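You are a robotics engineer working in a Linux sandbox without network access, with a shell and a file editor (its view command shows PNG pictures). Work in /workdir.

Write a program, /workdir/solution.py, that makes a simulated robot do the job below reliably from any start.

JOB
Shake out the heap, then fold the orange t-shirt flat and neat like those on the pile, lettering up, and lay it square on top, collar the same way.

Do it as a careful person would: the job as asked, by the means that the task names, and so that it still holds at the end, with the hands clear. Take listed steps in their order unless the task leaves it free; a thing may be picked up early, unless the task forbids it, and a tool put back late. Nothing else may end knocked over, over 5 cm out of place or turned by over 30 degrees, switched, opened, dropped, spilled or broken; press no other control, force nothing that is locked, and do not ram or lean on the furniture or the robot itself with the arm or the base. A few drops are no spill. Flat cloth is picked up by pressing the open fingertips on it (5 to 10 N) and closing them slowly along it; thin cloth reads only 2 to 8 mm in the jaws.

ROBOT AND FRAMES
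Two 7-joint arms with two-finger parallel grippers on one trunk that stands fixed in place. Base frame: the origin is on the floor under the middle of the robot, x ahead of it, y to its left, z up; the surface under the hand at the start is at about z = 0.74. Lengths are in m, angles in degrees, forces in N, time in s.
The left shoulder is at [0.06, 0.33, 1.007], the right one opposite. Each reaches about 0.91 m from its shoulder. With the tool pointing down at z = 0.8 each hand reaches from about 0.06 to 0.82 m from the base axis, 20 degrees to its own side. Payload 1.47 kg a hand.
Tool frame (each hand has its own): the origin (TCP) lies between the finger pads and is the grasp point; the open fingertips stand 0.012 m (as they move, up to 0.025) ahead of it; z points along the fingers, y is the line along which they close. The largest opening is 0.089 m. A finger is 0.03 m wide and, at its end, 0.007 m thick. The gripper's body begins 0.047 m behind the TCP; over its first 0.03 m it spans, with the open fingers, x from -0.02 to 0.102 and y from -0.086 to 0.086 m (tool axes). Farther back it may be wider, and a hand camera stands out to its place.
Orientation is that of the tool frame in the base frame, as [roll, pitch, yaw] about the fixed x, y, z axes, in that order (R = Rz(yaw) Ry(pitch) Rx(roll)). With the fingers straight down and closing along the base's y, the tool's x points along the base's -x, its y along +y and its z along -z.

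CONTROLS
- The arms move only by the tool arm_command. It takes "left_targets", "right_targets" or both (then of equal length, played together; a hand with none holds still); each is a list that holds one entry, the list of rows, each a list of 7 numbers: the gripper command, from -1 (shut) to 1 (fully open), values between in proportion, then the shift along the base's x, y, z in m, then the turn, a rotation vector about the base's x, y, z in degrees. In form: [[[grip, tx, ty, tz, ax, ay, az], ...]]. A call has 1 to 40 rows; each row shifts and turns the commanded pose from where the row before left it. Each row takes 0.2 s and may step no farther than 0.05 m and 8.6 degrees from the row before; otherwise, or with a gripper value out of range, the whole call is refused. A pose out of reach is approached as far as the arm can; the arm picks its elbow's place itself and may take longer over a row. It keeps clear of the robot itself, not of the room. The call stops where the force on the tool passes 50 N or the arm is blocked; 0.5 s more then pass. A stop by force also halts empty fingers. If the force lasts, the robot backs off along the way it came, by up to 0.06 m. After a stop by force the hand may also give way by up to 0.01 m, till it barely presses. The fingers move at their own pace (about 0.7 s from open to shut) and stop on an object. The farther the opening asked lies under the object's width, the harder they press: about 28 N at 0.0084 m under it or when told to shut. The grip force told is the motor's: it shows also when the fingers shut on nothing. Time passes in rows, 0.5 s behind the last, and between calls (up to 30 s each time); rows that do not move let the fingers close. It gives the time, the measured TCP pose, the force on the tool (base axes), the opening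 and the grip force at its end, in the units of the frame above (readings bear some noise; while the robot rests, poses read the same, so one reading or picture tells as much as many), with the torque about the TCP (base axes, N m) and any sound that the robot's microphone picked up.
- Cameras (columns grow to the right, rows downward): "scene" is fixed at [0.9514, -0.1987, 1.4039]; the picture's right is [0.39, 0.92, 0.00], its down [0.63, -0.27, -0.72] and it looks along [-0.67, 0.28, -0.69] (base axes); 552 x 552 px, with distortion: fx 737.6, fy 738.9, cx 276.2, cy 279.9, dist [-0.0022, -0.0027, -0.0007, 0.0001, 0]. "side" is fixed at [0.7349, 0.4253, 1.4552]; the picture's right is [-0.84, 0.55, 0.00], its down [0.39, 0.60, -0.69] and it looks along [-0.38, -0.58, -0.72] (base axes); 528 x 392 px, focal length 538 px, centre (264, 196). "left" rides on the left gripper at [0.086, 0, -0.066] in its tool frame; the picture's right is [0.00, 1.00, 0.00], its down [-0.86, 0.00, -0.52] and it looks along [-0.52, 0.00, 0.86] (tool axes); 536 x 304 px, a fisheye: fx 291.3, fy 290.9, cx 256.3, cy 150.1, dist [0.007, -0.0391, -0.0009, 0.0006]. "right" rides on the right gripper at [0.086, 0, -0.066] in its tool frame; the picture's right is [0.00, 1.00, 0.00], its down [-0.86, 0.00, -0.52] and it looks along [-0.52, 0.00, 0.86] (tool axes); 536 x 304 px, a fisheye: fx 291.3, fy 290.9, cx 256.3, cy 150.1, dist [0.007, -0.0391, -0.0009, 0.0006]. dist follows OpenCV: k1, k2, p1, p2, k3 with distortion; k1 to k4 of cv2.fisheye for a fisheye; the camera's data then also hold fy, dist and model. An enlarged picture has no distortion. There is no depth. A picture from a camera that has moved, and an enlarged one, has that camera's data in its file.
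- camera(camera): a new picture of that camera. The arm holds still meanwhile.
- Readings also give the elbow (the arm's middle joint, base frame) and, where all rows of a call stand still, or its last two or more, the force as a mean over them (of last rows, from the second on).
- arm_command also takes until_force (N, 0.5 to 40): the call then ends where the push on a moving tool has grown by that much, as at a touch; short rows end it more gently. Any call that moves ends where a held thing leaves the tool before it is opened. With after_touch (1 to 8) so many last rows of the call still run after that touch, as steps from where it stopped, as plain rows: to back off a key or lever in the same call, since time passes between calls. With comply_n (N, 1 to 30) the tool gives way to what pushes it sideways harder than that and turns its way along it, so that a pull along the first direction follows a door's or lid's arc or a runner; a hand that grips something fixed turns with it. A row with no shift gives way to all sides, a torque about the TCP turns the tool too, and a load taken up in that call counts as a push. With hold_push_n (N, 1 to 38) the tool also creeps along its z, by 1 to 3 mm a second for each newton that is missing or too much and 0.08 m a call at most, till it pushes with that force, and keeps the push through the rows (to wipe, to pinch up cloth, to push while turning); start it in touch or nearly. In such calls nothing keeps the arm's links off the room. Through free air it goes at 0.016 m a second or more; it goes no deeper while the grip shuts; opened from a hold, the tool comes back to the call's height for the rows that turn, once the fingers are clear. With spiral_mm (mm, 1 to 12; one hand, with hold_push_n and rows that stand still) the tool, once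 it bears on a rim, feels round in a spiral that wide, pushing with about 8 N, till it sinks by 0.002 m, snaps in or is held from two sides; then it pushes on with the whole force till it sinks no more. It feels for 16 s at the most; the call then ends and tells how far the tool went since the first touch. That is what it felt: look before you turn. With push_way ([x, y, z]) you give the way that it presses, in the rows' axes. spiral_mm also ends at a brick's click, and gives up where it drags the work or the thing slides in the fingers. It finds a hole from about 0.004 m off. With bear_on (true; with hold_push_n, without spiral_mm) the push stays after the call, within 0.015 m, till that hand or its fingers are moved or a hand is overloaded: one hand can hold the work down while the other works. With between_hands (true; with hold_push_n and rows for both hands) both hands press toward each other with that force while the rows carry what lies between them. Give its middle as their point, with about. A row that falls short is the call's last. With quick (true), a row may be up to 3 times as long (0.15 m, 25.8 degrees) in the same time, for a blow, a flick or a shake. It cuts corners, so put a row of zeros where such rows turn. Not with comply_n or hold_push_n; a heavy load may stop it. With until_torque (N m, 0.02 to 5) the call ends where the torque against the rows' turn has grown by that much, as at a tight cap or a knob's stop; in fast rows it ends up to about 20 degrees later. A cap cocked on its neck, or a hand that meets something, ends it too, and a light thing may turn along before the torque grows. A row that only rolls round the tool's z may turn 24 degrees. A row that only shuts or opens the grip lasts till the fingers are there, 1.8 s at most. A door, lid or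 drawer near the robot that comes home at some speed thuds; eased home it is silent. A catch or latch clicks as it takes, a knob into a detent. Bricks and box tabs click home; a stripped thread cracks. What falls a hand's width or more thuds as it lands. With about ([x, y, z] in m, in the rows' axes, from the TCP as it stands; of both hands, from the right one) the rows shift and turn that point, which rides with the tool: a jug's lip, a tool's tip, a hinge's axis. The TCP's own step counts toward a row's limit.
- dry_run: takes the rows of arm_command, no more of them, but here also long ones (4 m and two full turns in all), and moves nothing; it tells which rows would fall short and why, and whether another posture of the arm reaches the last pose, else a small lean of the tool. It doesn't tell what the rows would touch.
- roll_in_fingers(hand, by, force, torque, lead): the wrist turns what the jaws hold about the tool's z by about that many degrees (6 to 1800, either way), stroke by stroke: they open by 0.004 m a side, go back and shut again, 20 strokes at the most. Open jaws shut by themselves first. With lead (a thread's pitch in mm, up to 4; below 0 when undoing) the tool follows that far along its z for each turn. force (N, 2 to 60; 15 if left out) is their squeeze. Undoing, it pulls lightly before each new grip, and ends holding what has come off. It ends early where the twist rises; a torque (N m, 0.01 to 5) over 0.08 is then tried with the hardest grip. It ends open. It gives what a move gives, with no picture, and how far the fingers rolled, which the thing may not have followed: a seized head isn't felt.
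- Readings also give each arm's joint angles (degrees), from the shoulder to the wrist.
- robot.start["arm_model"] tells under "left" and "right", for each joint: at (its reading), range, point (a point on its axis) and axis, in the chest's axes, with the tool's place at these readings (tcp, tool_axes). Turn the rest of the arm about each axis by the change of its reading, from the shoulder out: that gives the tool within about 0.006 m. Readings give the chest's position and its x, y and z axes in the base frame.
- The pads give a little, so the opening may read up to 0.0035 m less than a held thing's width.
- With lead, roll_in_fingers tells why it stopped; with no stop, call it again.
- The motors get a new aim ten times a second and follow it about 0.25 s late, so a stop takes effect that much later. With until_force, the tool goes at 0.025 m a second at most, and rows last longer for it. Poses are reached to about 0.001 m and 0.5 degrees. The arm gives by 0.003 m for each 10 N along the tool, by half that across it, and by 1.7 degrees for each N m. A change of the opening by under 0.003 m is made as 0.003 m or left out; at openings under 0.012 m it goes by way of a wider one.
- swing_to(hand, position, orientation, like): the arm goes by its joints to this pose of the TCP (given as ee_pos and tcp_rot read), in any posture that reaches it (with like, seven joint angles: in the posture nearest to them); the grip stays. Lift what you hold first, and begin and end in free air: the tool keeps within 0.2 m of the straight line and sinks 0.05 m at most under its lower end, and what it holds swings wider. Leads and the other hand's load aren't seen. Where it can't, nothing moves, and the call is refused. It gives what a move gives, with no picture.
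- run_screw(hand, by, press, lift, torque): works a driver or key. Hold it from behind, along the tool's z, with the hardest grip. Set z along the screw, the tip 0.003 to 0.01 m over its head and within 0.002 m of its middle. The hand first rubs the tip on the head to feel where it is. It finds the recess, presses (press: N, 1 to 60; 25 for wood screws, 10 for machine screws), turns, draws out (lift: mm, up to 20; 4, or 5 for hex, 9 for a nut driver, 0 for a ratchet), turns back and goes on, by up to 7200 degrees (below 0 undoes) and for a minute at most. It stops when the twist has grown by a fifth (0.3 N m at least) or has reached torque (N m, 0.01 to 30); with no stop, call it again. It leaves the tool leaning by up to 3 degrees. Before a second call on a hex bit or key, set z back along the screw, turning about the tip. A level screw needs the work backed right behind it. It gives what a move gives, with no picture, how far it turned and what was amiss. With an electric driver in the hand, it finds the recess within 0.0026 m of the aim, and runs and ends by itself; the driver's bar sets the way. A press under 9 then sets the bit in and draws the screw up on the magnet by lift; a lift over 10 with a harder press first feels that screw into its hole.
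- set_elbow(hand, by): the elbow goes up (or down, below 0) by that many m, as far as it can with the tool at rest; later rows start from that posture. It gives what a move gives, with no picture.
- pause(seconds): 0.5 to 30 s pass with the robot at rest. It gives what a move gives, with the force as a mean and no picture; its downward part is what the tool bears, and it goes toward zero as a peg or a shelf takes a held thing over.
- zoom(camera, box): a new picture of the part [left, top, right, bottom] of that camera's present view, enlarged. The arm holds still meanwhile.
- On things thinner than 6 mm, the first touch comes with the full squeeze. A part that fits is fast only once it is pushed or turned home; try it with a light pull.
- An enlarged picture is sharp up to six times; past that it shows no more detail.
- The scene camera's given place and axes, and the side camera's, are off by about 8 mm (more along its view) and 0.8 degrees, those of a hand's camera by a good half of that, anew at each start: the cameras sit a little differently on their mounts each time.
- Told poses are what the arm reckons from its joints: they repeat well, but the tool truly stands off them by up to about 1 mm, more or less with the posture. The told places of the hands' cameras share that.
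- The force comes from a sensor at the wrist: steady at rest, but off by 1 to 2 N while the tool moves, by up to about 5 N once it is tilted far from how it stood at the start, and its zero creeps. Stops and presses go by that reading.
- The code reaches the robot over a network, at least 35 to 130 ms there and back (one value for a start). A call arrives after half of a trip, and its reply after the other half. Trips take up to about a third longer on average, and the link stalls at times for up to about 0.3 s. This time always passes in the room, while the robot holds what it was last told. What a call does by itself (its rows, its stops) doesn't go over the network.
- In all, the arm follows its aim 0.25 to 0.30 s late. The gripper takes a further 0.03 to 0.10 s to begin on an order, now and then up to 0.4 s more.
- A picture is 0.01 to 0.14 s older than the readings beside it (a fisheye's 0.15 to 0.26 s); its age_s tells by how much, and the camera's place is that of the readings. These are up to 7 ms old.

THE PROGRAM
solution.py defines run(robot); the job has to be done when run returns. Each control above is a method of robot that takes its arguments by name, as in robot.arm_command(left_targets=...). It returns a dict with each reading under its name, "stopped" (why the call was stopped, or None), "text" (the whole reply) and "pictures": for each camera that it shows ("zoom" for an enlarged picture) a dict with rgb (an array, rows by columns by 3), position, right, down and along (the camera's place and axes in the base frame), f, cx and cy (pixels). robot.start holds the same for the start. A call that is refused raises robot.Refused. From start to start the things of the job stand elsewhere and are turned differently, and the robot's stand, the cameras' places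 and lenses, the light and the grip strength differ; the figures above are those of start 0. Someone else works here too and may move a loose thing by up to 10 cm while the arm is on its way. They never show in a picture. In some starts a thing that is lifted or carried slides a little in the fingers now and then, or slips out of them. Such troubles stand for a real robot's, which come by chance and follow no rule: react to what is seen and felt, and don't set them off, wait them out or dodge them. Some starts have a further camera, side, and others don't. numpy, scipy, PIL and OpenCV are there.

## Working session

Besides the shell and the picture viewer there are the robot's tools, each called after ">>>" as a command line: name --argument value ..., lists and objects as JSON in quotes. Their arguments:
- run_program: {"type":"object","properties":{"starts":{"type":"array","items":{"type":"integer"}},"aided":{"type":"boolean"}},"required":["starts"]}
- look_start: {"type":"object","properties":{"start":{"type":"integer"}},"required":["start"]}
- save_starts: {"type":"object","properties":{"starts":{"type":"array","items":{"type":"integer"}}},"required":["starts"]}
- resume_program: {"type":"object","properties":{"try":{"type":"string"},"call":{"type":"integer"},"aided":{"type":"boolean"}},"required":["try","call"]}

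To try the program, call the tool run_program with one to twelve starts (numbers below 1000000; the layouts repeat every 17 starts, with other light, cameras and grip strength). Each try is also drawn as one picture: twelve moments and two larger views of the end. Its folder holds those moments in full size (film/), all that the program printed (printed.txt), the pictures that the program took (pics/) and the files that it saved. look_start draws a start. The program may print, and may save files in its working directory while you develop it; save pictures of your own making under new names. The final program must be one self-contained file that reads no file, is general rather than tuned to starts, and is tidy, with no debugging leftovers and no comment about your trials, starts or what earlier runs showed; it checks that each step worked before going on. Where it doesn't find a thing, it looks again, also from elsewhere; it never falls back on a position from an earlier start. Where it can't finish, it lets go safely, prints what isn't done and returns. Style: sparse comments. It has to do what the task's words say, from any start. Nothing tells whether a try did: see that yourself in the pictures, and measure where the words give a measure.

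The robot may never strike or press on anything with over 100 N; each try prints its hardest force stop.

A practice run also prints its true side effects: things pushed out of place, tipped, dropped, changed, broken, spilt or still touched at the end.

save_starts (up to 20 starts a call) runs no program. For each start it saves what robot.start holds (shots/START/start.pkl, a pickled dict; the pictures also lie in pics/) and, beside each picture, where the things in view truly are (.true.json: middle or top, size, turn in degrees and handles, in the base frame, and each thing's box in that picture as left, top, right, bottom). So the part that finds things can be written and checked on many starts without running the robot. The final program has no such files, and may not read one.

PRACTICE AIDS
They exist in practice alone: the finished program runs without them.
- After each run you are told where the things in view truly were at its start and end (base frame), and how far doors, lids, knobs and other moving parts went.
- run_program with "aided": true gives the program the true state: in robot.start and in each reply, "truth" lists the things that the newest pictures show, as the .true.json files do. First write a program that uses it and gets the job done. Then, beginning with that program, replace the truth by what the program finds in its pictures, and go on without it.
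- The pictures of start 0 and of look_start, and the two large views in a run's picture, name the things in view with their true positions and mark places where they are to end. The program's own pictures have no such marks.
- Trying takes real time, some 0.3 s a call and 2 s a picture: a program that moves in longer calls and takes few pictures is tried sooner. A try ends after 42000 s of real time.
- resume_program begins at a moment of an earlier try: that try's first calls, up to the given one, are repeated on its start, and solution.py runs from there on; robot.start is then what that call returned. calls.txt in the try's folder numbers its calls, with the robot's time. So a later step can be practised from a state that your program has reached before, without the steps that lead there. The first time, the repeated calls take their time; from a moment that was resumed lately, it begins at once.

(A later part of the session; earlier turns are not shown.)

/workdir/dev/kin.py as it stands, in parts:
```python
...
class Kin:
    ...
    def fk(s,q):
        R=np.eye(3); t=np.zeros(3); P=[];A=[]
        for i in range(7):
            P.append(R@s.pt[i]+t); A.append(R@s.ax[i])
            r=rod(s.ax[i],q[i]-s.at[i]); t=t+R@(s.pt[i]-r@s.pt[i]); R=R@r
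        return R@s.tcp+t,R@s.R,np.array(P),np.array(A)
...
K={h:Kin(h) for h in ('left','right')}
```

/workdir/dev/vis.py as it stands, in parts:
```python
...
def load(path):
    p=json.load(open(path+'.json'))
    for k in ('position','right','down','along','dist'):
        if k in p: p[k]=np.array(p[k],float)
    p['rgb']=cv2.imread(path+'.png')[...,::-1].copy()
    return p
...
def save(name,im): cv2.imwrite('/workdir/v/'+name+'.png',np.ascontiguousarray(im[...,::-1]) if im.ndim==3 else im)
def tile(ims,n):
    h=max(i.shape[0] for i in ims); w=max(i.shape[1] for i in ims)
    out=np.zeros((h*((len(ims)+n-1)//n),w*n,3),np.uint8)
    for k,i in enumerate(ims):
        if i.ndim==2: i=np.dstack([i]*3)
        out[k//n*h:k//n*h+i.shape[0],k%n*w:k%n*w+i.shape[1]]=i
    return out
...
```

```bash
cd /workdir; grep -v "^cam" runs/003_start13/printed.txt | cut -c1-165 | head -90; head -30 /tmp/load.txt | tr '\n' ' '
```

```text
{'left': array([ 3.63500000e-01,  1.47100000e-01,  1.10610000e+00,  9.98252132e-02,
        1.00174431e-01, -1.79900262e+02,  8.87000000e-02]), 'right': array([ 4.2990e-01, -1.7130e-01,  1.0296e+00,  0.0000e+00, -0.0000e+00,
        1.8000e+02,  8.8700e-02])}
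[00:56:54 t=2.6 rows=9 {'quick': True}] stop=None
    l p=[0.4799, 0.2197, 1.33] err=0.000 w=0.0887 f=[0.1, 0.1, 0.1] elbow=[0.0209, 0.341, 1.3021] q=[18, -18, 2, 85, -10, 83, 19]
    r p=[0.4807, -0.1499, 1.3302] err=0.001 w=0.0887 f=[0.6, 0.1, 0.0] elbow=[0.0459, -0.324, 1.3041] q=[17, -12, 11, 80, -12, 85, 27]
[00:57:03 t=4.3 rows=4 {'quick': True}] stop=None
    l p=[0.4796, 0.22, 1.3303] err=0.000 w=0.0887 f=[0.1, 0.1, 0.1] elbow=[0.0209, 0.341, 1.3021] q=[18, -18, 2, 86, -10, 83, 19]
    r p=[0.4193, -0.1801, 0.775] err=0.001 w=0.0500 f=[0.5, -0.3, -0.2] elbow=[0.1419, -0.2981, 1.2908] q=[19, 7, 3, 146, -1, 27, 23]
[00:57:07 t=5.7 rows=1 {'until_force': 4}] stop=stopped in row 1 (right hand): the force on the tool changed by as much as was asked; the commanded pose now lies on 
    l p=[0.4795, 0.2196, 1.33] err=0.001 w=0.0887 f=[-0.1, 0.0, 0.1] elbow=[0.0209, 0.341, 1.3021] q=[18, -18, 2, 86, -10, 83, 19]
    r p=[0.4201, -0.1795, 0.7629] err=0.018 w=0.0500 f=[0.0, -0.3, 1.0] elbow=[0.153, -0.295, 1.288] q=[19, 9, 3, 146, -1, 25, 23]
    ! stopped in row 1 (right hand): the force on the tool changed by as much as was asked; the commanded pose now lies on the row's line, as far along as the tool g
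[00:57:14 t=7.5 rows=4 {'hold_push_n': 7}] stop=None
    l p=[0.4794, 0.2196, 1.3301] err=0.001 w=0.0887 f=[0.0, 0.2, 0.2] elbow=[0.0209, 0.341, 1.3021] q=[18, -18, 2, 86, -10, 83, 19]
    r p=[0.4196, -0.1793, 0.7524] err=0.011 w=0.0887 f=[-1.9, -1.1, 5.5] elbow=[0.1621, -0.2911, 1.2841] q=[19, 11, 3, 146, -2, 23, 24]
[00:57:19 t=8.9 rows=4 {'hold_push_n': 7}] stop=None
    l p=[0.4794, 0.2196, 1.3301] err=0.001 w=0.0887 f=[0.0, 0.2, 0.3] elbow=[0.0209, 0.341, 1.3021] q=[18, -18, 2, 86, -10, 83, 19]
    r p=[0.4196, -0.1793, 0.7524] err=0.000 w=0.0887 f=[-2.1, -1.0, 5.8] elbow=[0.1621, -0.2911, 1.2841] q=[19, 11, 3, 146, -2, 23, 24]
[00:57:24 t=10.4 rows=8 {'hold_push_n': 7}] stop=stopped in row 2 (right hand): the held thing left the tool; the commanded pose is now the measured one
    l p=[0.4796, 0.2196, 1.33] err=0.001 w=0.0887 f=[0.0, 0.1, 0.1] elbow=[0.0209, 0.341, 1.3021] q=[18, -18, 2, 86, -10, 83, 19]
    r p=[0.4216, -0.1795, 0.7601] err=0.008 w=0.0668 f=[0.1, -0.4, -0.2] elbow=[0.1561, -0.2932, 1.2859] q=[19, 10, 3, 145, -1, 24, 24]
    ! stopped in row 2 (right hand): the held thing left the tool; the commanded pose is now the measured one
[00:57:30 t=13.4 rows=8 {'quick': True}] stop=None
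    l p=[0.4199, 0.3596, 1.1208] err=0.001 w=0.0887 f=[0.4, -0.2, -0.2] elbow=[-0.0662, 0.5891, 1.082] q=[54, -77, -79, 139, 29, 62, -98]
    r p=[0.5588, 0.0609, 0.9204] err=0.001 w=0.0600 f=[0.1, -0.3, -0.2] elbow=[0.2361, -0.215, 1.217] q=[30, 35, 11, 76, -7, 69, 12]
[00:59:22 t=17.8 rows=7 {}] stop=None
    l p=[0.4199, 0.3596, 1.1208] err=0.001 w=0.0887 f=[0.3, -0.2, 0.0] elbow=[-0.0662, 0.5891, 1.082] q=[54, -77, -79, 139, 29, 62, -98]
    r p=[0.5573, 0.0626, 0.8242] err=0.001 w=0.0088 f=[0.1, -0.4, -0.2] elbow=[0.254, -0.2049, 1.1949] q=[30, 41, 10, 83, -8, 57, 13]
[01:01:09 t=21.9 rows=13 {'quick': True}] stop=None
    l p=[0.4202, 0.36, 1.1206] err=0.001 w=0.0887 f=[0.4, 0.0, -0.3] elbow=[-0.0662, 0.5891, 1.082] q=[54, -77, -79, 139, 29, 62, -98]
    r p=[0.5504, 0.0011, 1.3579] err=0.002 w=0.0083 f=[0.3, -0.7, -1.3] elbow=[0.0751, -0.3128, 1.3039] q=[24, -6, 10, 86, -4, 45, 6]
L 0.3250000000000002
[01:02:51 t=25.5 rows=10 {'quick': True}] stop=None
    l p=[0.5002, 0.2502, 1.2491] err=0.001 w=0.0887 f=[0.3, 0.0, 0.2] elbow=[0.0451, 0.406, 1.294] q=[52, -21, -41, 95, 10, 81, -50]
    r p=[0.3995, -0.1706, 0.8838] err=0.001 w=0.0083 f=[0.3, -0.1, -1.1] elbow=[0.004, -0.3619, 1.298] q=[27, -23, -3, 162, 2, 21, -7]
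tip [0.58 0.08] [0.58969988 0.80762247] [0.5670266  0.06223231]
[01:04:04 t=27.9 rows=8 {'quick': True}] stop=None
    l p=[0.567, 0.0627, 0.767] err=0.000 w=0.0547 f=[0.2, 0.3, 0.3] elbow=[0.2171, 0.1759, 1.208] q=[50, 38, -26, 102, 22, 44, 68]
    r p=[0.3996, -0.1704, 0.8847] err=0.002 w=0.0083 f=[0.4, 0.0, -0.9] elbow=[0.004, -0.3619, 1.298] q=[27, -23, -3, 162, 2, 21, -7]
[01:05:51 t=31.3 rows=8 {'hold_push_n': 7}] stop=None
    l p=[0.5683, 0.0618, 0.7671] err=0.002 w=0.0048 f=[-0.5, 0.6, 7.5] elbow=[0.2179, 0.177, 1.2082] q=[50, 38, -25, 102, 22, 44, 67]
    r p=[0.3995, -0.1705, 0.8847] err=0.002 w=0.0083 f=[0.6, 0.1, -1.3] elbow=[0.004, -0.3619, 1.298] q=[27, -23, -3, 162, 2, 21, -7]
[01:07:13 t=34.4 rows=8 {'quick': True}] stop=stopped in row 7 (right hand): the arm was blocked (forearm on something outside); the commanded pose is now the measur
    l p=[0.5389, 0.0836, 1.119] err=0.213 w=0.0048 f=[0.2, 0.0, 0.2] elbow=[0.0781, 0.347, 1.304] q=[58, -10, -27, 112, -12, 50, 35]
    r p=[0.4616, -0.1557, 1.119] err=0.219 w=0.0083 f=[0.5, -0.3, -1.0] elbow=[-0.0499, -0.369, 1.2809] q=[21, -33, 2, 136, 2, 42, -15]
    ! the right forearm leant on something, up to 293 N
    ! hardest press of base, trunk or arm so far: 270 N
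    ! stops so far: 1
    ! stopped in row 7 (right hand): the arm was blocked (forearm on something outside); the commanded pose is now the measured one
[01:08:28 t=36.9 rows=5 {}] stop=None
    l p=[0.5204, 0.1164, 1.3289] err=0.002 w=0.0048 f=[0.0, 0.0, -0.1] elbow=[0.049, 0.396, 1.297] q=[62, -22, -25, 97, -25, 58, 1]
    r p=[0.5196, -0.1588, 1.3296] err=0.001 w=0.0083 f=[0.2, -0.3, -1.3] elbow=[-0.0069, -0.3559, 1.2959] q=[21, -24, 0, 104, -1, 50, -24]
    ! hardest press of base, trunk or arm so far: 270 N
    ! stops so far: 1
d 0.27500000000000013 pull -0.15
[01:09:24 t=38.4 rows=1 {}] stop=None
    l p=[0.5203, 0.134, 1.3315] err=0.002 w=0.0048 f=[0.1, -1.0, 0.2] elbow=[0.0408, 0.4139, 1.2921] q=[62, -26, -26, 101, -26, 54, -6]
    r p=[0.5199, -0.1724, 1.3298] err=0.000 w=0.0083 f=[0.5, 0.9, -1.3] elbow=[-0.0101, -0.3589, 1.2951] q=[21, -25, -2, 105, 0, 50, -26]
    ! hardest press of base, trunk or arm so far: 270 N
    ! stops so far: 1
d 0.30500000000000016 pull 0.95
[01:09:52 t=39.3 rows=1 {}] stop=None
    l p=[0.5199, 0.1489, 1.3289] err=0.002 w=0.0048 f=[0.5, -2.5, 0.3] elbow=[0.0359, 0.4231, 1.2891] q=[61, -27, -26, 103, -26, 54, -6]
    r p=[0.5216, -0.1769, 1.3241] err=0.012 w=0.0083 f=[0.9, 3.8, -1.0] elbow=[-0.0112, -0.3607, 1.2942] q=[22, -25, -3, 106, 1, 50, -28]
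    ! the right forearm leant on something, up to 43 N
    ! hardest press of base, trunk or arm so far: 270 N
    ! stops so far: 1
d 0.3350000000000002 pull 3.15
[01:10:18 t=40.2 rows=1 {}] stop=stopped in row 1 (right hand): the arm was blocked (forearm on something outside); the commanded pose is now the measured one
    l p=[0.5186, 0.1522, 1.3295] err=0.010 w=0.0048 f=[0.6, -2.2, 0.4] elbow=[0.034, 0.423, 1.2881] q=[61, -28, -26, 103, -26, 54, -7]
    r p=[0.5202, -0.1766, 1.3211] err=0.027 w=0.0083 f=[0.2, 1.3, -1.1] elbow=[-0.0112, -0.3607, 1.2942] q=[22, -25, -3, 106, 1, 50, -29]
    ! the right forearm leant on something, up to 81 N
    ! hardest press of base, trunk or arm so far: 270 N
    ! stops so far: 2
    ! stopped in row 1 (right hand): the arm was blocked (forearm on something outside); the commanded pose is now the measured one
d 0.3650000000000002 pull 1.75
[01:10:42 t=41.1 rows=1 {}] stop=stopped in row 1 (right hand): the arm was blocked (forearm on something outside); the commanded pose is now the measured one
    l p=[0.5176, 0.1563, 1.3295] err=0.021 w=0.0048 f=[0.3, -1.7, 0.6] elbow=[0.0319, 0.424, 1.288] q=[60, -28, -26, 104, -26, 53, -7]
    r p=[0.5204, -0.1767, 1.3189] err=0.042 w=0.0083 f=[0.1, 2.5, -1.2] elbow=[-0.0112, -0.3607, 1.2942] q=[22, -25, -3, 106, 1, 50, -30]
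    ! the right forearm leant on something, up to 81 N
    ! hardest press of base, trunk or arm so far: 270 N
    ! stops so far: 3
    ! stopped in row 1 (right hand): the arm was blocked (forearm on something outside); the commanded pose is now the measured one
d 0.39500000000000024 pull 2.1
[01:11:31 t=42.9 rows=2 {}] stop=stopped in row 2 (right hand): the arm was blocked (forearm on something outside); the commanded pose is now the measured one
    l p=[0.5184, 0.1577, 1.327] err=0.035 w=0.0048 f=[0.4, -3.0, 0.1] elbow=[0.03, 0.426, 1.287] q=[59, -28, -26, 104, -25, 53, -8]
    r p=[0.5212, -0.1771, 1.3105] err=0.059 w=0.0083 f=[0.4, 2.6, -1.1] elbow=[-0.0141, -0.3501, 1.2951] q=[16, -25, 1, 107, 6, 50, -33]
    ! the right forearm leant on something, up to 92 N
    ! hardest press of base, trunk or arm so far: 270 N
00:56:02 0.07 0.08 0.03 5/132 1301 002_start0 00:56:32 0.04 0.07 0.02 2/128 1311 002_start0 00:57:03 0.08 0.08 0.03 2/140 1339 002_start0 003_start0 003_start13 003_start6 00:57:33 0.05 0.07 0.02 1/140 1343 002_start0 003_start0 003_start13 003_start6 00:58:03 0.03 0.06 0.02 2/140 1347 002_start0 003_start0 003_start13 003_start6 00:58:33 0.02 0.05 0.02 1/139 1351 002_start0 003_start0 003_start13 003_start6 
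```

```bash
cd /workdir; for s in 0 6; do echo == $s; grep -E "^\[|^L |^tip|^d " runs/003_start$s/printed.txt | cut -c1-100; done; grep -v "^cam" runs/003_start0/printed.txt | cut -c1-165 | sed -n 28,56p
```

```text
== 0
[00:56:49 t=1.2 rows=9 {'quick': True}] stop=stopped in row 4 (right hand): the arm was blocked (for
[00:57:02 t=4.0 rows=3 {'quick': True}] stop=None
[00:57:05 t=5.1 rows=1 {'until_force': 4}] stop=stopped in row 1 (right hand): the force on the tool
[00:57:10 t=6.5 rows=4 {'hold_push_n': 7}] stop=None
[00:57:15 t=8.0 rows=4 {'hold_push_n': 7}] stop=None
[00:57:22 t=10.1 rows=8 {'hold_push_n': 7}] stop=stopped in row 4 (right hand): the held thing left 
[00:57:30 t=12.5 rows=8 {'quick': True}] stop=None
[01:00:30 t=19.5 rows=6 {}] stop=None
[01:01:57 t=22.9 rows=13 {'quick': True}] stop=None
L 0.29900000000000015
[01:03:18 t=25.9 rows=10 {'quick': True}] stop=None
tip [ 0.604 -0.062] [0.6098195  0.79254033] [ 0.59058397 -0.07943589]
[01:04:36 t=28.4 rows=8 {'quick': True}] stop=None
[01:06:38 t=32.5 rows=8 {'hold_push_n': 7}] stop=None
[01:07:25 t=34.2 rows=8 {'quick': True}] stop=stopped in row 5 (right hand): the arm was blocked; th
[01:07:54 t=35.3 rows=9 {}] stop=stopped in row 3 (right hand): the arm was blocked (forearm on some
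d 0.24900000000000014 pull 0.1
[01:08:23 t=36.3 rows=8 {}] stop=stopped in row 2 (right hand): the arm was blocked (forearm on some
d 0.27900000000000014 pull -0.35
[01:08:54 t=37.2 rows=8 {}] stop=stopped in row 2 (right hand): the arm was blocked (forearm on some
d 0.30900000000000016 pull -0.7999999999999999
[01:09:25 t=38.1 rows=8 {}] stop=stopped in row 2 (right hand): the arm was blocked (forearm on some
d 0.3390000000000002 pull -0.1
[01:09:50 t=39.0 rows=8 {}] stop=stopped in row 2 (right hand): the arm was blocked (forearm on some
d 0.3690000000000002 pull -0.8
[01:10:14 t=39.9 rows=8 {}] stop=stopped in row 2 (right hand): the arm was blocked (forearm on some
d 0.39900000000000024 pull -0.45
[01:10:40 t=40.9 rows=8 {}] stop=stopped in row 2 (right hand): the arm was blocked (forearm on some
d 0.42900000000000027 pull -1.0999999999999999
[01:11:13 t=42.0 rows=12 {'quick': True}] stop=stopped in row 2 (right hand): the arm was blocked (f
[01:11:33 t=42.8 rows=8 {'quick': True}] stop=stopped in row 2 (right hand): the arm was blocked (fo
== 6
[00:56:52 t=2.6 rows=9 {'quick': True}] stop=None
[00:57:03 t=5.0 rows=4 {'quick': True}] stop=None
[00:57:08 t=6.5 rows=1 {'until_force': 4}] stop=stopped in row 1 (right hand): the force on the tool
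[00:57:15 t=8.4 rows=4 {'hold_push_n': 7}] stop=None
[00:57:19 t=9.8 rows=4 {'hold_push_n': 7}] stop=None
[00:57:46 t=18.6 rows=8 {'hold_push_n': 7}] stop=None
[00:57:54 t=21.6 rows=8 {'quick': True}] stop=None
[00:59:32 t=25.8 rows=6 {}] stop=None
[01:01:05 t=29.9 rows=13 {'quick': True}] stop=None
L 0.30600000000000005
[01:02:38 t=33.4 rows=10 {'quick': True}] stop=None
tip [0.518 0.004] [0.6900925  0.72372117] [ 0.50281796 -0.01192187]
[01:03:54 t=35.8 rows=8 {'quick': True}] stop=None
[01:05:53 t=39.1 rows=8 {'hold_push_n': 7}] stop=None
[01:07:13 t=41.5 rows=8 {'quick': True}] stop=None
[01:07:46 t=42.4 rows=1 {}] stop=None
d 0.256 pull 16.5
[01:10:15 t=45.2 rows=10 {'quick': True}] stop=None
[01:11:08 t=47.5 rows=7 {'quick': True}] stop=None
[00:57:15 t=8.0 rows=4 {'hold_push_n': 7}] stop=None
    l p=[0.422, 0.2197, 1.0998] err=0.237 w=0.0888 f=[-0.2, 0.1, 0.0] elbow=[0.0381, 0.445, 1.281] q=[64, -31, -34, 119, -20, 82, -107]
    r p=[0.4236, -0.1706, 0.7523] err=0.005 w=0.0893 f=[1.8, -0.8, 5.2] elbow=[0.1411, -0.2349, 1.277] q=[65, 16, -38, 144, 23, 25, 7]
    ! hardest press of base, trunk or arm so far: 115 N
    ! stops so far: 1
[00:57:22 t=10.1 rows=8 {'hold_push_n': 7}] stop=stopped in row 4 (right hand): the held thing left the tool; the commanded pose is now the measured one
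    l p=[0.4221, 0.2197, 1.0998] err=0.237 w=0.0888 f=[-0.1, -0.1, 0.0] elbow=[0.0381, 0.445, 1.281] q=[64, -31, -34, 119, -20, 82, -107]
    r p=[0.4242, -0.1716, 0.7639] err=0.012 w=0.0435 f=[-0.6, 0.4, 1.3] elbow=[0.1351, -0.2448, 1.282] q=[66, 14, -40, 144, 20, 27, 9]
    ! hardest press of base, trunk or arm so far: 115 N
    ! stops so far: 1
    ! stopped in row 4 (right hand): the held thing left the tool; the commanded pose is now the measured one
[00:57:30 t=12.5 rows=8 {'quick': True}] stop=None
    l p=[0.4197, 0.3598, 1.1191] err=0.001 w=0.0888 f=[0.7, 0.0, 0.8] elbow=[-0.0579, 0.6031, 0.992] q=[57, -95, -78, 141, 11, 56, -83]
    r p=[0.5593, 0.0403, 0.9196] err=0.001 w=0.0605 f=[-0.1, -0.2, -0.4] elbow=[0.1869, -0.1589, 1.2151] q=[62, 37, -36, 80, 22, 70, -6]
    ! hardest press of base, trunk or arm so far: 115 N
    ! stops so far: 1
[01:00:30 t=19.5 rows=6 {}] stop=None
    l p=[0.42, 0.3598, 1.1196] err=0.000 w=0.0888 f=[0.8, 0.0, 0.9] elbow=[-0.0568, 0.6029, 0.993] q=[57, -95, -78, 141, 11, 56, -83]
    r p=[0.559, 0.0394, 0.8334] err=0.001 w=0.0061 f=[0.1, -0.1, 0.1] elbow=[0.1941, -0.1411, 1.1949] q=[62, 42, -34, 86, 26, 59, -9]
    ! hardest press of base, trunk or arm so far: 115 N
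    ! stops so far: 1
[01:01:57 t=22.9 rows=13 {'quick': True}] stop=None
    l p=[0.4198, 0.36, 1.1197] err=0.000 w=0.0888 f=[0.8, 0.2, 0.6] elbow=[-0.058, 0.603, 0.993] q=[57, -95, -78, 141, 11, 56, -83]
    r p=[0.5497, 0.0007, 1.3603] err=0.001 w=0.0051 f=[-0.6, -0.2, -0.1] elbow=[0.096, -0.3392, 1.302] q=[85, -9, -44, 86, -18, 47, 14]
    ! hardest press of base, trunk or arm so far: 115 N
    ! stops so far: 1
L 0.29900000000000015
[01:03:18 t=25.9 rows=10 {'quick': True}] stop=None
    l p=[0.5002, 0.2497, 1.2503] err=0.000 w=0.0888 f=[0.5, -0.3, 0.7] elbow=[0.0591, 0.445, 1.282] q=[69, -28, -50, 94, -1, 80, -42]
```

```bash
cd /workdir; for s in 0 13; do echo == $s; grep -v "^cam" runs/003_start$s/printed.txt | grep -B1 -E "leant|blocked" | grep -E "  r p|leant|! stopped" | cut -c1-150; done;  grep -v "^cam" runs/003_start0/printed.txt | cut -c1-165 | sed -n 3,14p; grep -v "^cam" runs/003_start0/printed.txt | grep -A6 "t=34.2"| cut -c1-165
```

```text
== 0
    r p=[0.4476, -0.1388, 1.0919] err=0.241 w=0.0888 f=[-0.9, 0.7, -0.3] elbow=[0.0781, -0.3911, 1.2979] q=[75, -18, -40, 112, -16, 78, -105]
    ! the right forearm leant on something, up to 175 N
    ! stopped in row 4 (right hand): the arm was blocked (forearm on something outside); the commanded pose is now the measured one
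    r p=[0.4212, -0.1714, 0.7677] err=0.011 w=0.0499 f=[0.0, -0.4, -0.3] elbow=[0.129, -0.2679, 1.2901] q=[60, 9, -34, 150, 8, 16, -48]
    ! the right forearm leant on something, up to 58 N
    r p=[0.4208, -0.1548, 0.9953] err=0.350 w=0.0051 f=[-1.6, 1.5, -0.6] elbow=[0.0281, -0.4892, 1.256] q=[67, -41, -38, 149, -40, 44, 20]
    ! the right forearm leant on something, up to 158 N
    ! stopped in row 5 (right hand): the arm was blocked; the commanded pose is now the measured one
    r p=[0.4199, -0.1548, 0.9977] err=0.347 w=0.0051 f=[0.0, 0.0, -0.1] elbow=[0.0201, -0.493, 1.2531] q=[65, -42, -37, 151, -42, 41, 19]
    ! the right forearm leant on something, up to 70 N
    ! stopped in row 3 (right hand): the arm was blocked (forearm on something outside); the commanded pose is now the measured one
    r p=[0.4201, -0.1534, 1.004] err=0.341 w=0.0051 f=[-0.1, 0.3, -0.3] elbow=[0.0159, -0.493, 1.252] q=[64, -42, -35, 152, -43, 41, 19]
    ! the right forearm leant on something, up to 54 N
    ! stopped in row 2 (right hand): the arm was blocked (forearm on something outside); the commanded pose is now the measured one
    r p=[0.4211, -0.1521, 1.0085] err=0.337 w=0.0051 f=[0.2, 0.3, 0.1] elbow=[0.0119, -0.4942, 1.251] q=[64, -43, -34, 152, -45, 40, 19]
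    ! the right forearm leant on something, up to 51 N
    ! stopped in row 2 (right hand): the arm was blocked (forearm on something outside); the commanded pose is now the measured one
    r p=[0.4218, -0.1521, 1.0142] err=0.333 w=0.0051 f=[-1.2, 0.3, 0.4] elbow=[0.0079, -0.494, 1.2499] q=[63, -43, -33, 152, -46, 39, 18]
    ! the right forearm leant on something, up to 55 N
    ! stopped in row 2 (right hand): the arm was blocked (forearm on something outside); the commanded pose is now the measured one
    r p=[0.4232, -0.1519, 1.0167] err=0.332 w=0.0051 f=[-0.2, -0.1, 0.1] elbow=[0.005, -0.4951, 1.249] q=[62, -44, -33, 153, -47, 38, 18]
    ! the right forearm leant on something, up to 52 N
    ! stopped in row 2 (right hand): the arm was blocked (forearm on something outside); the commanded pose is now the measured one
    r p=[0.4229, -0.1527, 1.0188] err=0.333 w=0.0051 f=[0.0, 0.1, 0.2] elbow=[0.001, -0.4949, 1.2481] q=[61, -44, -32, 154, -48, 37, 18]
    ! the right forearm leant on something, up to 43 N
    ! stopped in row 2 (right hand): the arm was blocked (forearm on something outside); the commanded pose is now the measured one
    r p=[0.4232, -0.1539, 1.0238] err=0.331 w=0.0051 f=[0.0, -0.3, 0.1] elbow=[-0.0049, -0.4958, 1.245] q=[60, -45, -32, 154, -50, 36, 18]
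    ! the right forearm leant on something, up to 60 N
    ! stopped in row 2 (right hand): the arm was blocked (forearm on something outside); the commanded pose is now the measured one
    r p=[0.424, -0.1532, 1.026] err=0.227 w=0.0051 f=[-1.3, 0.7, 1.3] elbow=[-0.005, -0.495, 1.2462] q=[60, -45, -32, 154, -50, 35, 18]
    ! the right forearm leant on something, up to 52 N
    ! stopped in row 2 (right hand): the arm was blocked (forearm on something outside); the commanded pose is now the measured one
    r p=[0.422, -0.1517, 1.0254] err=0.310 w=0.0504 f=[-2.5, 2.0, 3.0] elbow=[-0.005, -0.495, 1.2462] q=[60, -45, -31, 154, -50, 35, 18]
    ! the right forearm leant on something, up to 29 N
    ! stopped in row 2 (right hand): the arm was blocked (forearm on something outside); the commanded pose is now the measured one
== 13
    r p=[0.3995, -0.1705, 0.8847] err=0.002 w=0.0083 f=[0.6, 0.1, -1.3] elbow=[0.004, -0.3619, 1.298] q=[27, -23, -3, 162, 2, 21, -7]
    r p=[0.4616, -0.1557, 1.119] err=0.219 w=0.0083 f=[0.5, -0.3, -1.0] elbow=[-0.0499, -0.369, 1.2809] q=[21, -33, 2, 136, 2, 42, -15]
    ! the right forearm leant on something, up to 293 N
    ! stopped in row 7 (right hand): the arm was blocked (forearm on something outside); the commanded pose is now the measured one
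    r p=[0.5216, -0.1769, 1.3241] err=0.012 w=0.0083 f=[0.9, 3.8, -1.0] elbow=[-0.0112, -0.3607, 1.2942] q=[22, -25, -3, 106, 1, 50, -28]
    ! the right forearm leant on something, up to 43 N
    r p=[0.5202, -0.1766, 1.3211] err=0.027 w=0.0083 f=[0.2, 1.3, -1.1] elbow=[-0.0112, -0.3607, 1.2942] q=[22, -25, -3, 106, 1, 50, -29]
    ! the right forearm leant on something, up to 81 N
    ! stopped in row 1 (right hand): the arm was blocked (forearm on something outside); the commanded pose is now the measured one
    r p=[0.5204, -0.1767, 1.3189] err=0.042 w=0.0083 f=[0.1, 2.5, -1.2] elbow=[-0.0112, -0.3607, 1.2942] q=[22, -25, -3, 106, 1, 50, -30]
    ! the right forearm leant on something, up to 81 N
    ! stopped in row 1 (right hand): the arm was blocked (forearm on something outside); the commanded pose is now the measured one
    r p=[0.5212, -0.1771, 1.3105] err=0.059 w=0.0083 f=[0.4, 2.6, -1.1] elbow=[-0.0141, -0.3501, 1.2951] q=[16, -25, 1, 107, 6, 50, -33]
    ! the right forearm leant on something, up to 92 N
    ! stopped in row 2 (right hand): the arm was blocked (forearm on something outside); the commanded pose is now the measured one
    r p=[0.5182, -0.2046, 1.3211] err=0.044 w=0.0080 f=[0.5, 8.6, -1.4] elbow=[-0.0229, -0.3561, 1.292] q=[16, -27, -2, 108, 7, 50, -36]
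    ! the right forearm leant on something, up to 27 N
    ! stopped in row 2 (right hand): the arm was blocked (forearm on something outside); the commanded pose is now the measured one
    r p=[0.3621, -0.2344, 0.8246] err=0.006 w=0.0088 f=[-1.1, 30.6, -1.4] elbow=[0.0072, -0.3441, 1.3001] q=[16, -21, 1, 168, 3, 21, -31]
    ! the right forearm leant on something, up to 9 N
        1.8000e+02,  8.8800e-02])}
[00:56:49 t=1.2 rows=9 {'quick': True}] stop=stopped in row 4 (right hand): the arm was blocked (forearm on something outside); the commanded pose is now the measure
    l p=[0.4226, 0.219, 1.1026] err=0.235 w=0.0888 f=[-1.8, 0.0, 1.5] elbow=[0.0369, 0.4458, 1.28] q=[64, -31, -34, 119, -20, 82, -107]
    r p=[0.4476, -0.1388, 1.0919] err=0.241 w=0.0888 f=[-0.9, 0.7, -0.3] elbow=[0.0781, -0.3911, 1.2979] q=[75, -18, -40, 112, -16, 78, -105]
    ! the right forearm leant on something, up to 175 N
    ! hardest press of base, trunk or arm so far: 115 N
    ! stops so far: 1
    ! stopped in row 4 (right hand): the arm was blocked (forearm on something outside); the commanded pose is now the measured one
[00:57:02 t=4.0 rows=3 {'quick': True}] stop=None
    l p=[0.4218, 0.2191, 1.0996] err=0.238 w=0.0888 f=[0.0, -0.1, 0.3] elbow=[0.0381, 0.445, 1.281] q=[64, -31, -34, 119, -20, 82, -107]
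    r p=[0.4212, -0.1714, 0.7677] err=0.011 w=0.0499 f=[0.0, -0.4, -0.3] elbow=[0.129, -0.2679, 1.2901] q=[60, 9, -34, 150, 8, 16, -48]
    ! the right forearm leant on something, up to 58 N
[01:07:25 t=34.2 rows=8 {'quick': True}] stop=stopped in row 5 (right hand): the arm was blocked; the commanded pose is now the measured one
    l p=[0.5603, -0.0358, 0.963] err=0.390 w=0.0051 f=[-4.0, 0.2, -11.7] elbow=[0.1401, 0.1719, 1.246] q=[76, 29, -47, 92, 19, 58, 51]
    r p=[0.4208, -0.1548, 0.9953] err=0.350 w=0.0051 f=[-1.6, 1.5, -0.6] elbow=[0.0281, -0.4892, 1.256] q=[67, -41, -38, 149, -40, 44, 20]
    ! the right forearm leant on something, up to 158 N
    ! hardest press of base, trunk or arm so far: 115 N
    ! stops so far: 2
    ! stopped in row 5 (right hand): the arm was blocked; the commanded pose is now the measured one
```

View /workdir/runs/003_start13/film.png

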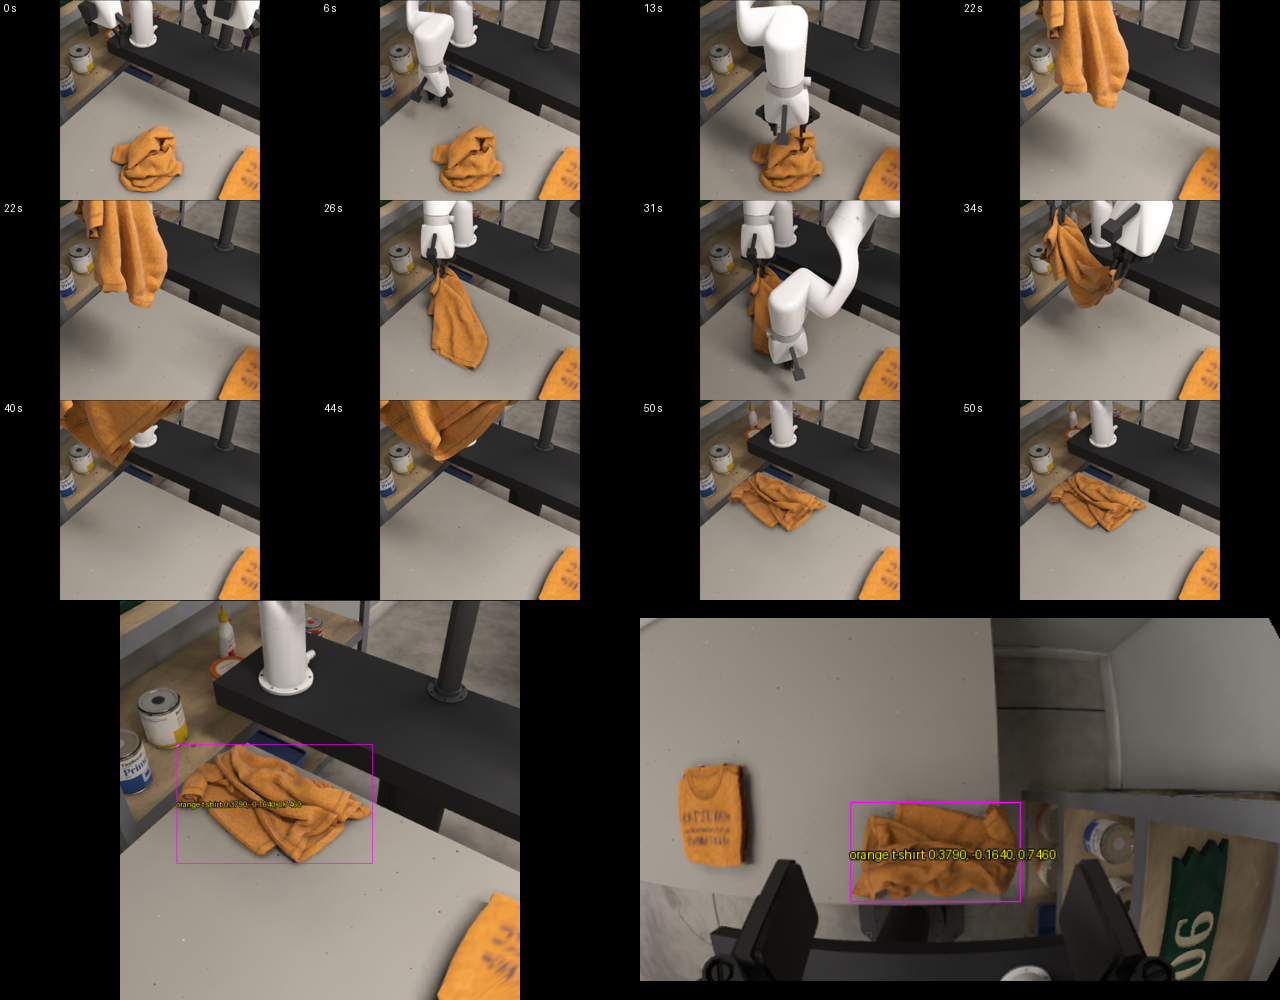

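```bash
cd /workdir; python3 - <<'E'
import sys; sys.path.insert(0,'dev')
from kin import *
np.set_printoptions(precision=3,suppress=True,linewidth=200)
k=K['right']
for n,q in dict(start0=[83.3,-16.4,-50.3,116.4,-13,74.6,-142],A=[75,-18,-40,112,-16,78,-105],B=[67,-41,-38,149,-40,44,20],C=[60,-45,-32,154,-50,35,18],D=[21,-33,2,136,2,42,-15],E=[22,-25,-3,106,1,50,-29],F=[16,-25,1,107,6,50,-33],G=[16,-27,-2,108,7,50,-36],H=[16,-21,1,168,3,21,-31],ok13=[21,-24,0,104,-1,50,-24],ok13b=[27,-23,-3,162,2,21,-7],ok6=[58,-26,-24,103,-23,52,-8],ok0=[85,-9,-44,86,-18,47,14]).items():
    x,R,P,A=k.fk(np.radians(q))
    print(n,'elbow',P[3],'axis',A[3],'lat .07',P[3]-0.07*A[3],'lat .12',P[3]-0.12*A[3],'wrist',P[4])
import pickle
for i in range(17):
    s=pickle.load(open(f'shots/{i}/start.pkl','rb')); x,R,P,A=k.fk(np.radians(s['right_joint angles'])); print(i,s['right_joint angles'],P[3],P[3]-0.12*A[3], s['left_joint angles'])
E
python3 - <<'E'
import sys; sys.path.insert(0,'/workdir/dev')
from vis import *
import glob
print(sorted(glob.glob('/workdir/runs/003_start13/pics/*.png')))
E
```

```text
start0 elbow [ 0.094 -0.385  1.298] axis [-0.548  0.808  0.217] lat .07 [ 0.133 -0.441  1.282] lat .12 [ 0.16  -0.482  1.272] wrist [ 0.382 -0.185  1.28 ]
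A elbow [ 0.079 -0.389  1.298] axis [-0.582  0.789  0.199] lat .07 [ 0.12  -0.444  1.284] lat .12 [ 0.149 -0.484  1.274] wrist [ 0.364 -0.186  1.327]
B elbow [ 0.027 -0.491  1.255] axis [-0.544  0.736  0.404] lat .07 [ 0.065 -0.542  1.227] lat .12 [ 0.092 -0.579  1.207] wrist [ 0.286 -0.263  1.189]
C elbow [-0.004 -0.496  1.246] axis [-0.547  0.748  0.375] lat .07 [ 0.034 -0.548  1.219] lat .12 [ 0.062 -0.586  1.201] wrist [ 0.26  -0.273  1.184]
D elbow [-0.049 -0.37   1.281] axis [-0.386  0.923 -0.019] lat .07 [-0.022 -0.434  1.283] lat .12 [-0.002 -0.48   1.284] wrist [ 0.275 -0.234  1.28 ]
E elbow [-0.01  -0.361  1.295] axis [-0.33   0.944  0.022] lat .07 [ 0.013 -0.427  1.293] lat .12 [ 0.03  -0.474  1.292] wrist [ 0.299 -0.256  1.425]
F elbow [-0.014 -0.35   1.295] axis [-0.291  0.957 -0.007] lat .07 [ 0.007 -0.417  1.295] lat .12 [ 0.021 -0.465  1.296] wrist [ 0.3   -0.254  1.419]
G elbow [-0.022 -0.356  1.292] axis [-0.246  0.969  0.016] lat .07 [-0.005 -0.423  1.291] lat .12 [ 0.007 -0.472  1.29 ] wrist [ 0.294 -0.277  1.422]
H elbow [ 0.006 -0.345  1.299] axis [-0.291  0.957 -0.006] lat .07 [ 0.026 -0.412  1.3  ] lat .12 [ 0.041 -0.459  1.3  ] wrist [ 0.247 -0.273  1.054]
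ok13 elbow [-0.007 -0.356  1.296] axis [-0.358  0.934  0.   ] lat .07 [ 0.019 -0.421  1.296] lat .12 [ 0.036 -0.468  1.296] wrist [ 0.296 -0.24   1.432]
ok13b elbow [ 0.002 -0.363  1.297] axis [-0.41   0.912  0.02 ] lat .07 [ 0.031 -0.426  1.296] lat .12 [ 0.051 -0.472  1.295] wrist [ 0.259 -0.242  1.09 ]
ok6 elbow [ 0.033 -0.414  1.291] axis [-0.581  0.794  0.178] lat .07 [ 0.074 -0.469  1.279] lat .12 [ 0.103 -0.509  1.27 ] wrist [ 0.307 -0.244  1.431]
ok0 elbow [ 0.096 -0.342  1.302] axis [-0.657  0.746  0.109] lat .07 [ 0.142 -0.394  1.295] lat .12 [ 0.174 -0.431  1.289] wrist [ 0.348 -0.14   1.44 ]
0 [83.3, -16.4, -50.3, 116.4, -13.0, 74.6, -142.3] [ 0.094 -0.385  1.298] [ 0.16  -0.482  1.272] [74.9, -34.1, -44.6, 126.0, -23.5, 80.6, -140.1]
1 [56.1, -12.0, -26.7, 112.9, -5.5, 78.0, -148.9] [ 0.071 -0.356  1.303] [ 0.131 -0.459  1.292] [74.7, -15.4, -44.4, 121.5, -11.5, 70.1, -144.6]
2 [55.6, -12.6, -26.7, 115.6, -5.8, 75.9, -149.1] [ 0.069 -0.358  1.303] [ 0.128 -0.462  1.291] [47.8, -21.9, -12.1, 117.1, -4.5, 84.5, -142.9]
3 [20.9, -18.7, -0.6, 115.6, -0.2, 82.9, -159.6] [ 0.019 -0.346  1.301] [ 0.061 -0.459  1.301] [38.7, -18.8, -15.5, 124.4, -5.1, 73.9, -154.6]
4 [20.9, -19.1, -0.8, 117.9, -0.2, 81.2, -159.8] [ 0.017 -0.347  1.301] [ 0.058 -0.46   1.301] [39.7, -13.2, -13.7, 121.1, -3.3, 71.9, -152.7]
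5 [44.1, -19.8, -8.4, 113.0, -2.9, 86.6, -143.7] [ 0.029 -0.371  1.3  ] [ 0.1   -0.467  1.294] [50.3, -18.7, -24.5, 121.4, -7.9, 75.9, -151.1]
6 [82.3, -25.3, -49.9, 122.2, -19.8, 75.6, -139.7] [ 0.087 -0.429  1.286] [ 0.153 -0.522  1.247] [49.6, -15.2, -11.1, 109.3, -2.9, 85.7, -140.8]
7 [63.0, -26.9, -34.9, 120.8, -15.2, 82.1, -146.8] [ 0.044 -0.428  1.288] [ 0.104 -0.527  1.257] [41.9, -7.1, -12.5, 116.7, -1.6, 70.2, -150.0]
8 [81.2, -31.3, -47.7, 121.3, -22.8, 81.6, -138.6] [ 0.08  -0.457  1.276] [ 0.148 -0.544  1.23 ] [47.7, -16.6, -10.0, 109.5, -2.8, 86.8, -141.8]
9 [81.2, -28.7, -50.0, 125.8, -22.5, 74.8, -138.9] [ 0.083 -0.446  1.28 ] [ 0.147 -0.537  1.236] [39.0, -17.7, -15.0, 121.2, -4.6, 76.0, -154.1]
10 [20.3, -20.8, -1.4, 127.8, -0.6, 73.1, -160.8] [ 0.009 -0.35   1.3  ] [ 0.048 -0.464  1.299] [38.1, -20.5, -15.4, 122.7, -5.6, 77.1, -155.1]
11 [62.4, -26.4, -34.8, 121.3, -14.8, 81.1, -147.1] [ 0.044 -0.425  1.289] [ 0.103 -0.525  1.258] [39.7, -14.2, -13.6, 114.4, -3.4, 79.4, -152.9]
12 [55.5, -14.0, -27.0, 117.1, -6.5, 75.5, -149.2] [ 0.065 -0.365  1.303] [ 0.123 -0.469  1.289] [47.2, -21.5, -11.5, 119.4, -4.2, 81.9, -142.9]
13 [42.8, -15.5, -17.4, 121.9, -4.8, 73.0, -152.6] [ 0.049 -0.362  1.303] [ 0.101 -0.469  1.293] [57.0, -25.3, -19.5, 116.8, -8.3, 87.2, -140.3]
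14 [69.5, -21.2, -54.7, 119.1, -17.9, 74.4, -158.3] [ 0.073 -0.418  1.291] [ 0.106 -0.528  1.256] [51.4, -18.1, -13.5, 116.8, -4.3, 80.9, -140.7]
15 [23.3, -27.5, 4.1, 122.1, 1.9, 85.5, -153.2] [-0.023 -0.362  1.291] [ 0.031 -0.469  1.295] [85.8, -32.0, -62.6, 121.4, -29.0, 76.5, -145.3]
16 [19.4, -29.7, 5.5, 120.7, 2.7, 88.8, -155.8] [-0.036 -0.358  1.287] [ 0.013 -0.468  1.293] [39.6, -13.3, -13.7, 122.1, -3.3, 70.9, -152.7]
['/workdir/runs/003_start13/pics/000_left.png', '/workdir/runs/003_start13/pics/000_right.png', '/workdir/runs/003_start13/pics/000_scene.png', '/workdir/runs/003_start13/pics/000_side.png', '/workdir/runs/003_start13/pics/002_left.png', '/workdir/runs/003_start13/pics/003_right.png', '/workdir/runs/003_start13/pics/004_zoom.png', '/workdir/runs/003_start13/pics/016_left.png', '/workdir/runs/003_start13/pics/017_scene.png', '/workdir/runs/003_start13/pics/019_left.png', '/workdir/runs/003_start13/pics/020_scene.png', '/workdir/runs/003_start13/pics/022_left.png', '/workdir/runs/003_start13/pics/025_left.png', '/workdir/runs/003_start13/pics/027_scene.png', '/workdir/runs/003_start13/pics/036_scene.png', '/workdir/runs/003_start13/pics/037_left.png', '/workdir/runs/003_start13/pics/041_left.png', '/workdir/runs/003_start13/pics/042_right.png', '/workdir/runs/003_start13/pics/043_zoom.png']
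```

```bash
cd /workdir; python3 - <<'E'
import sys; sys.path.insert(0,'dev')
from vis import *
import glob
ims=[]
for s in (0,6,13):
    fs=sorted(glob.glob(f'runs/003_start{s}/pics/*_left.png'))[2:]
    ims+=[load(f[:-4])['rgb'] for f in fs[:4]]
save('t',tile([ims[i*4+j] for j in range(4) for i in range(3)],3))
ims=[]
for s in (0,6,13):
    fs=sorted(glob.glob(f'runs/003_start{s}/pics/*_scene.png'))[1:]
    ims.append([load(f[:-4])['rgb'] for f in (fs[0],fs[1])]+[load(sorted(glob.glob(f'runs/003_start{s}/pics/*_zoom.png'))[-1][:-4])['rgb']])
save('t2',tile([ims[i][j] for j in range(3) for i in range(3)],3))
E
```

```text
(no output)
```

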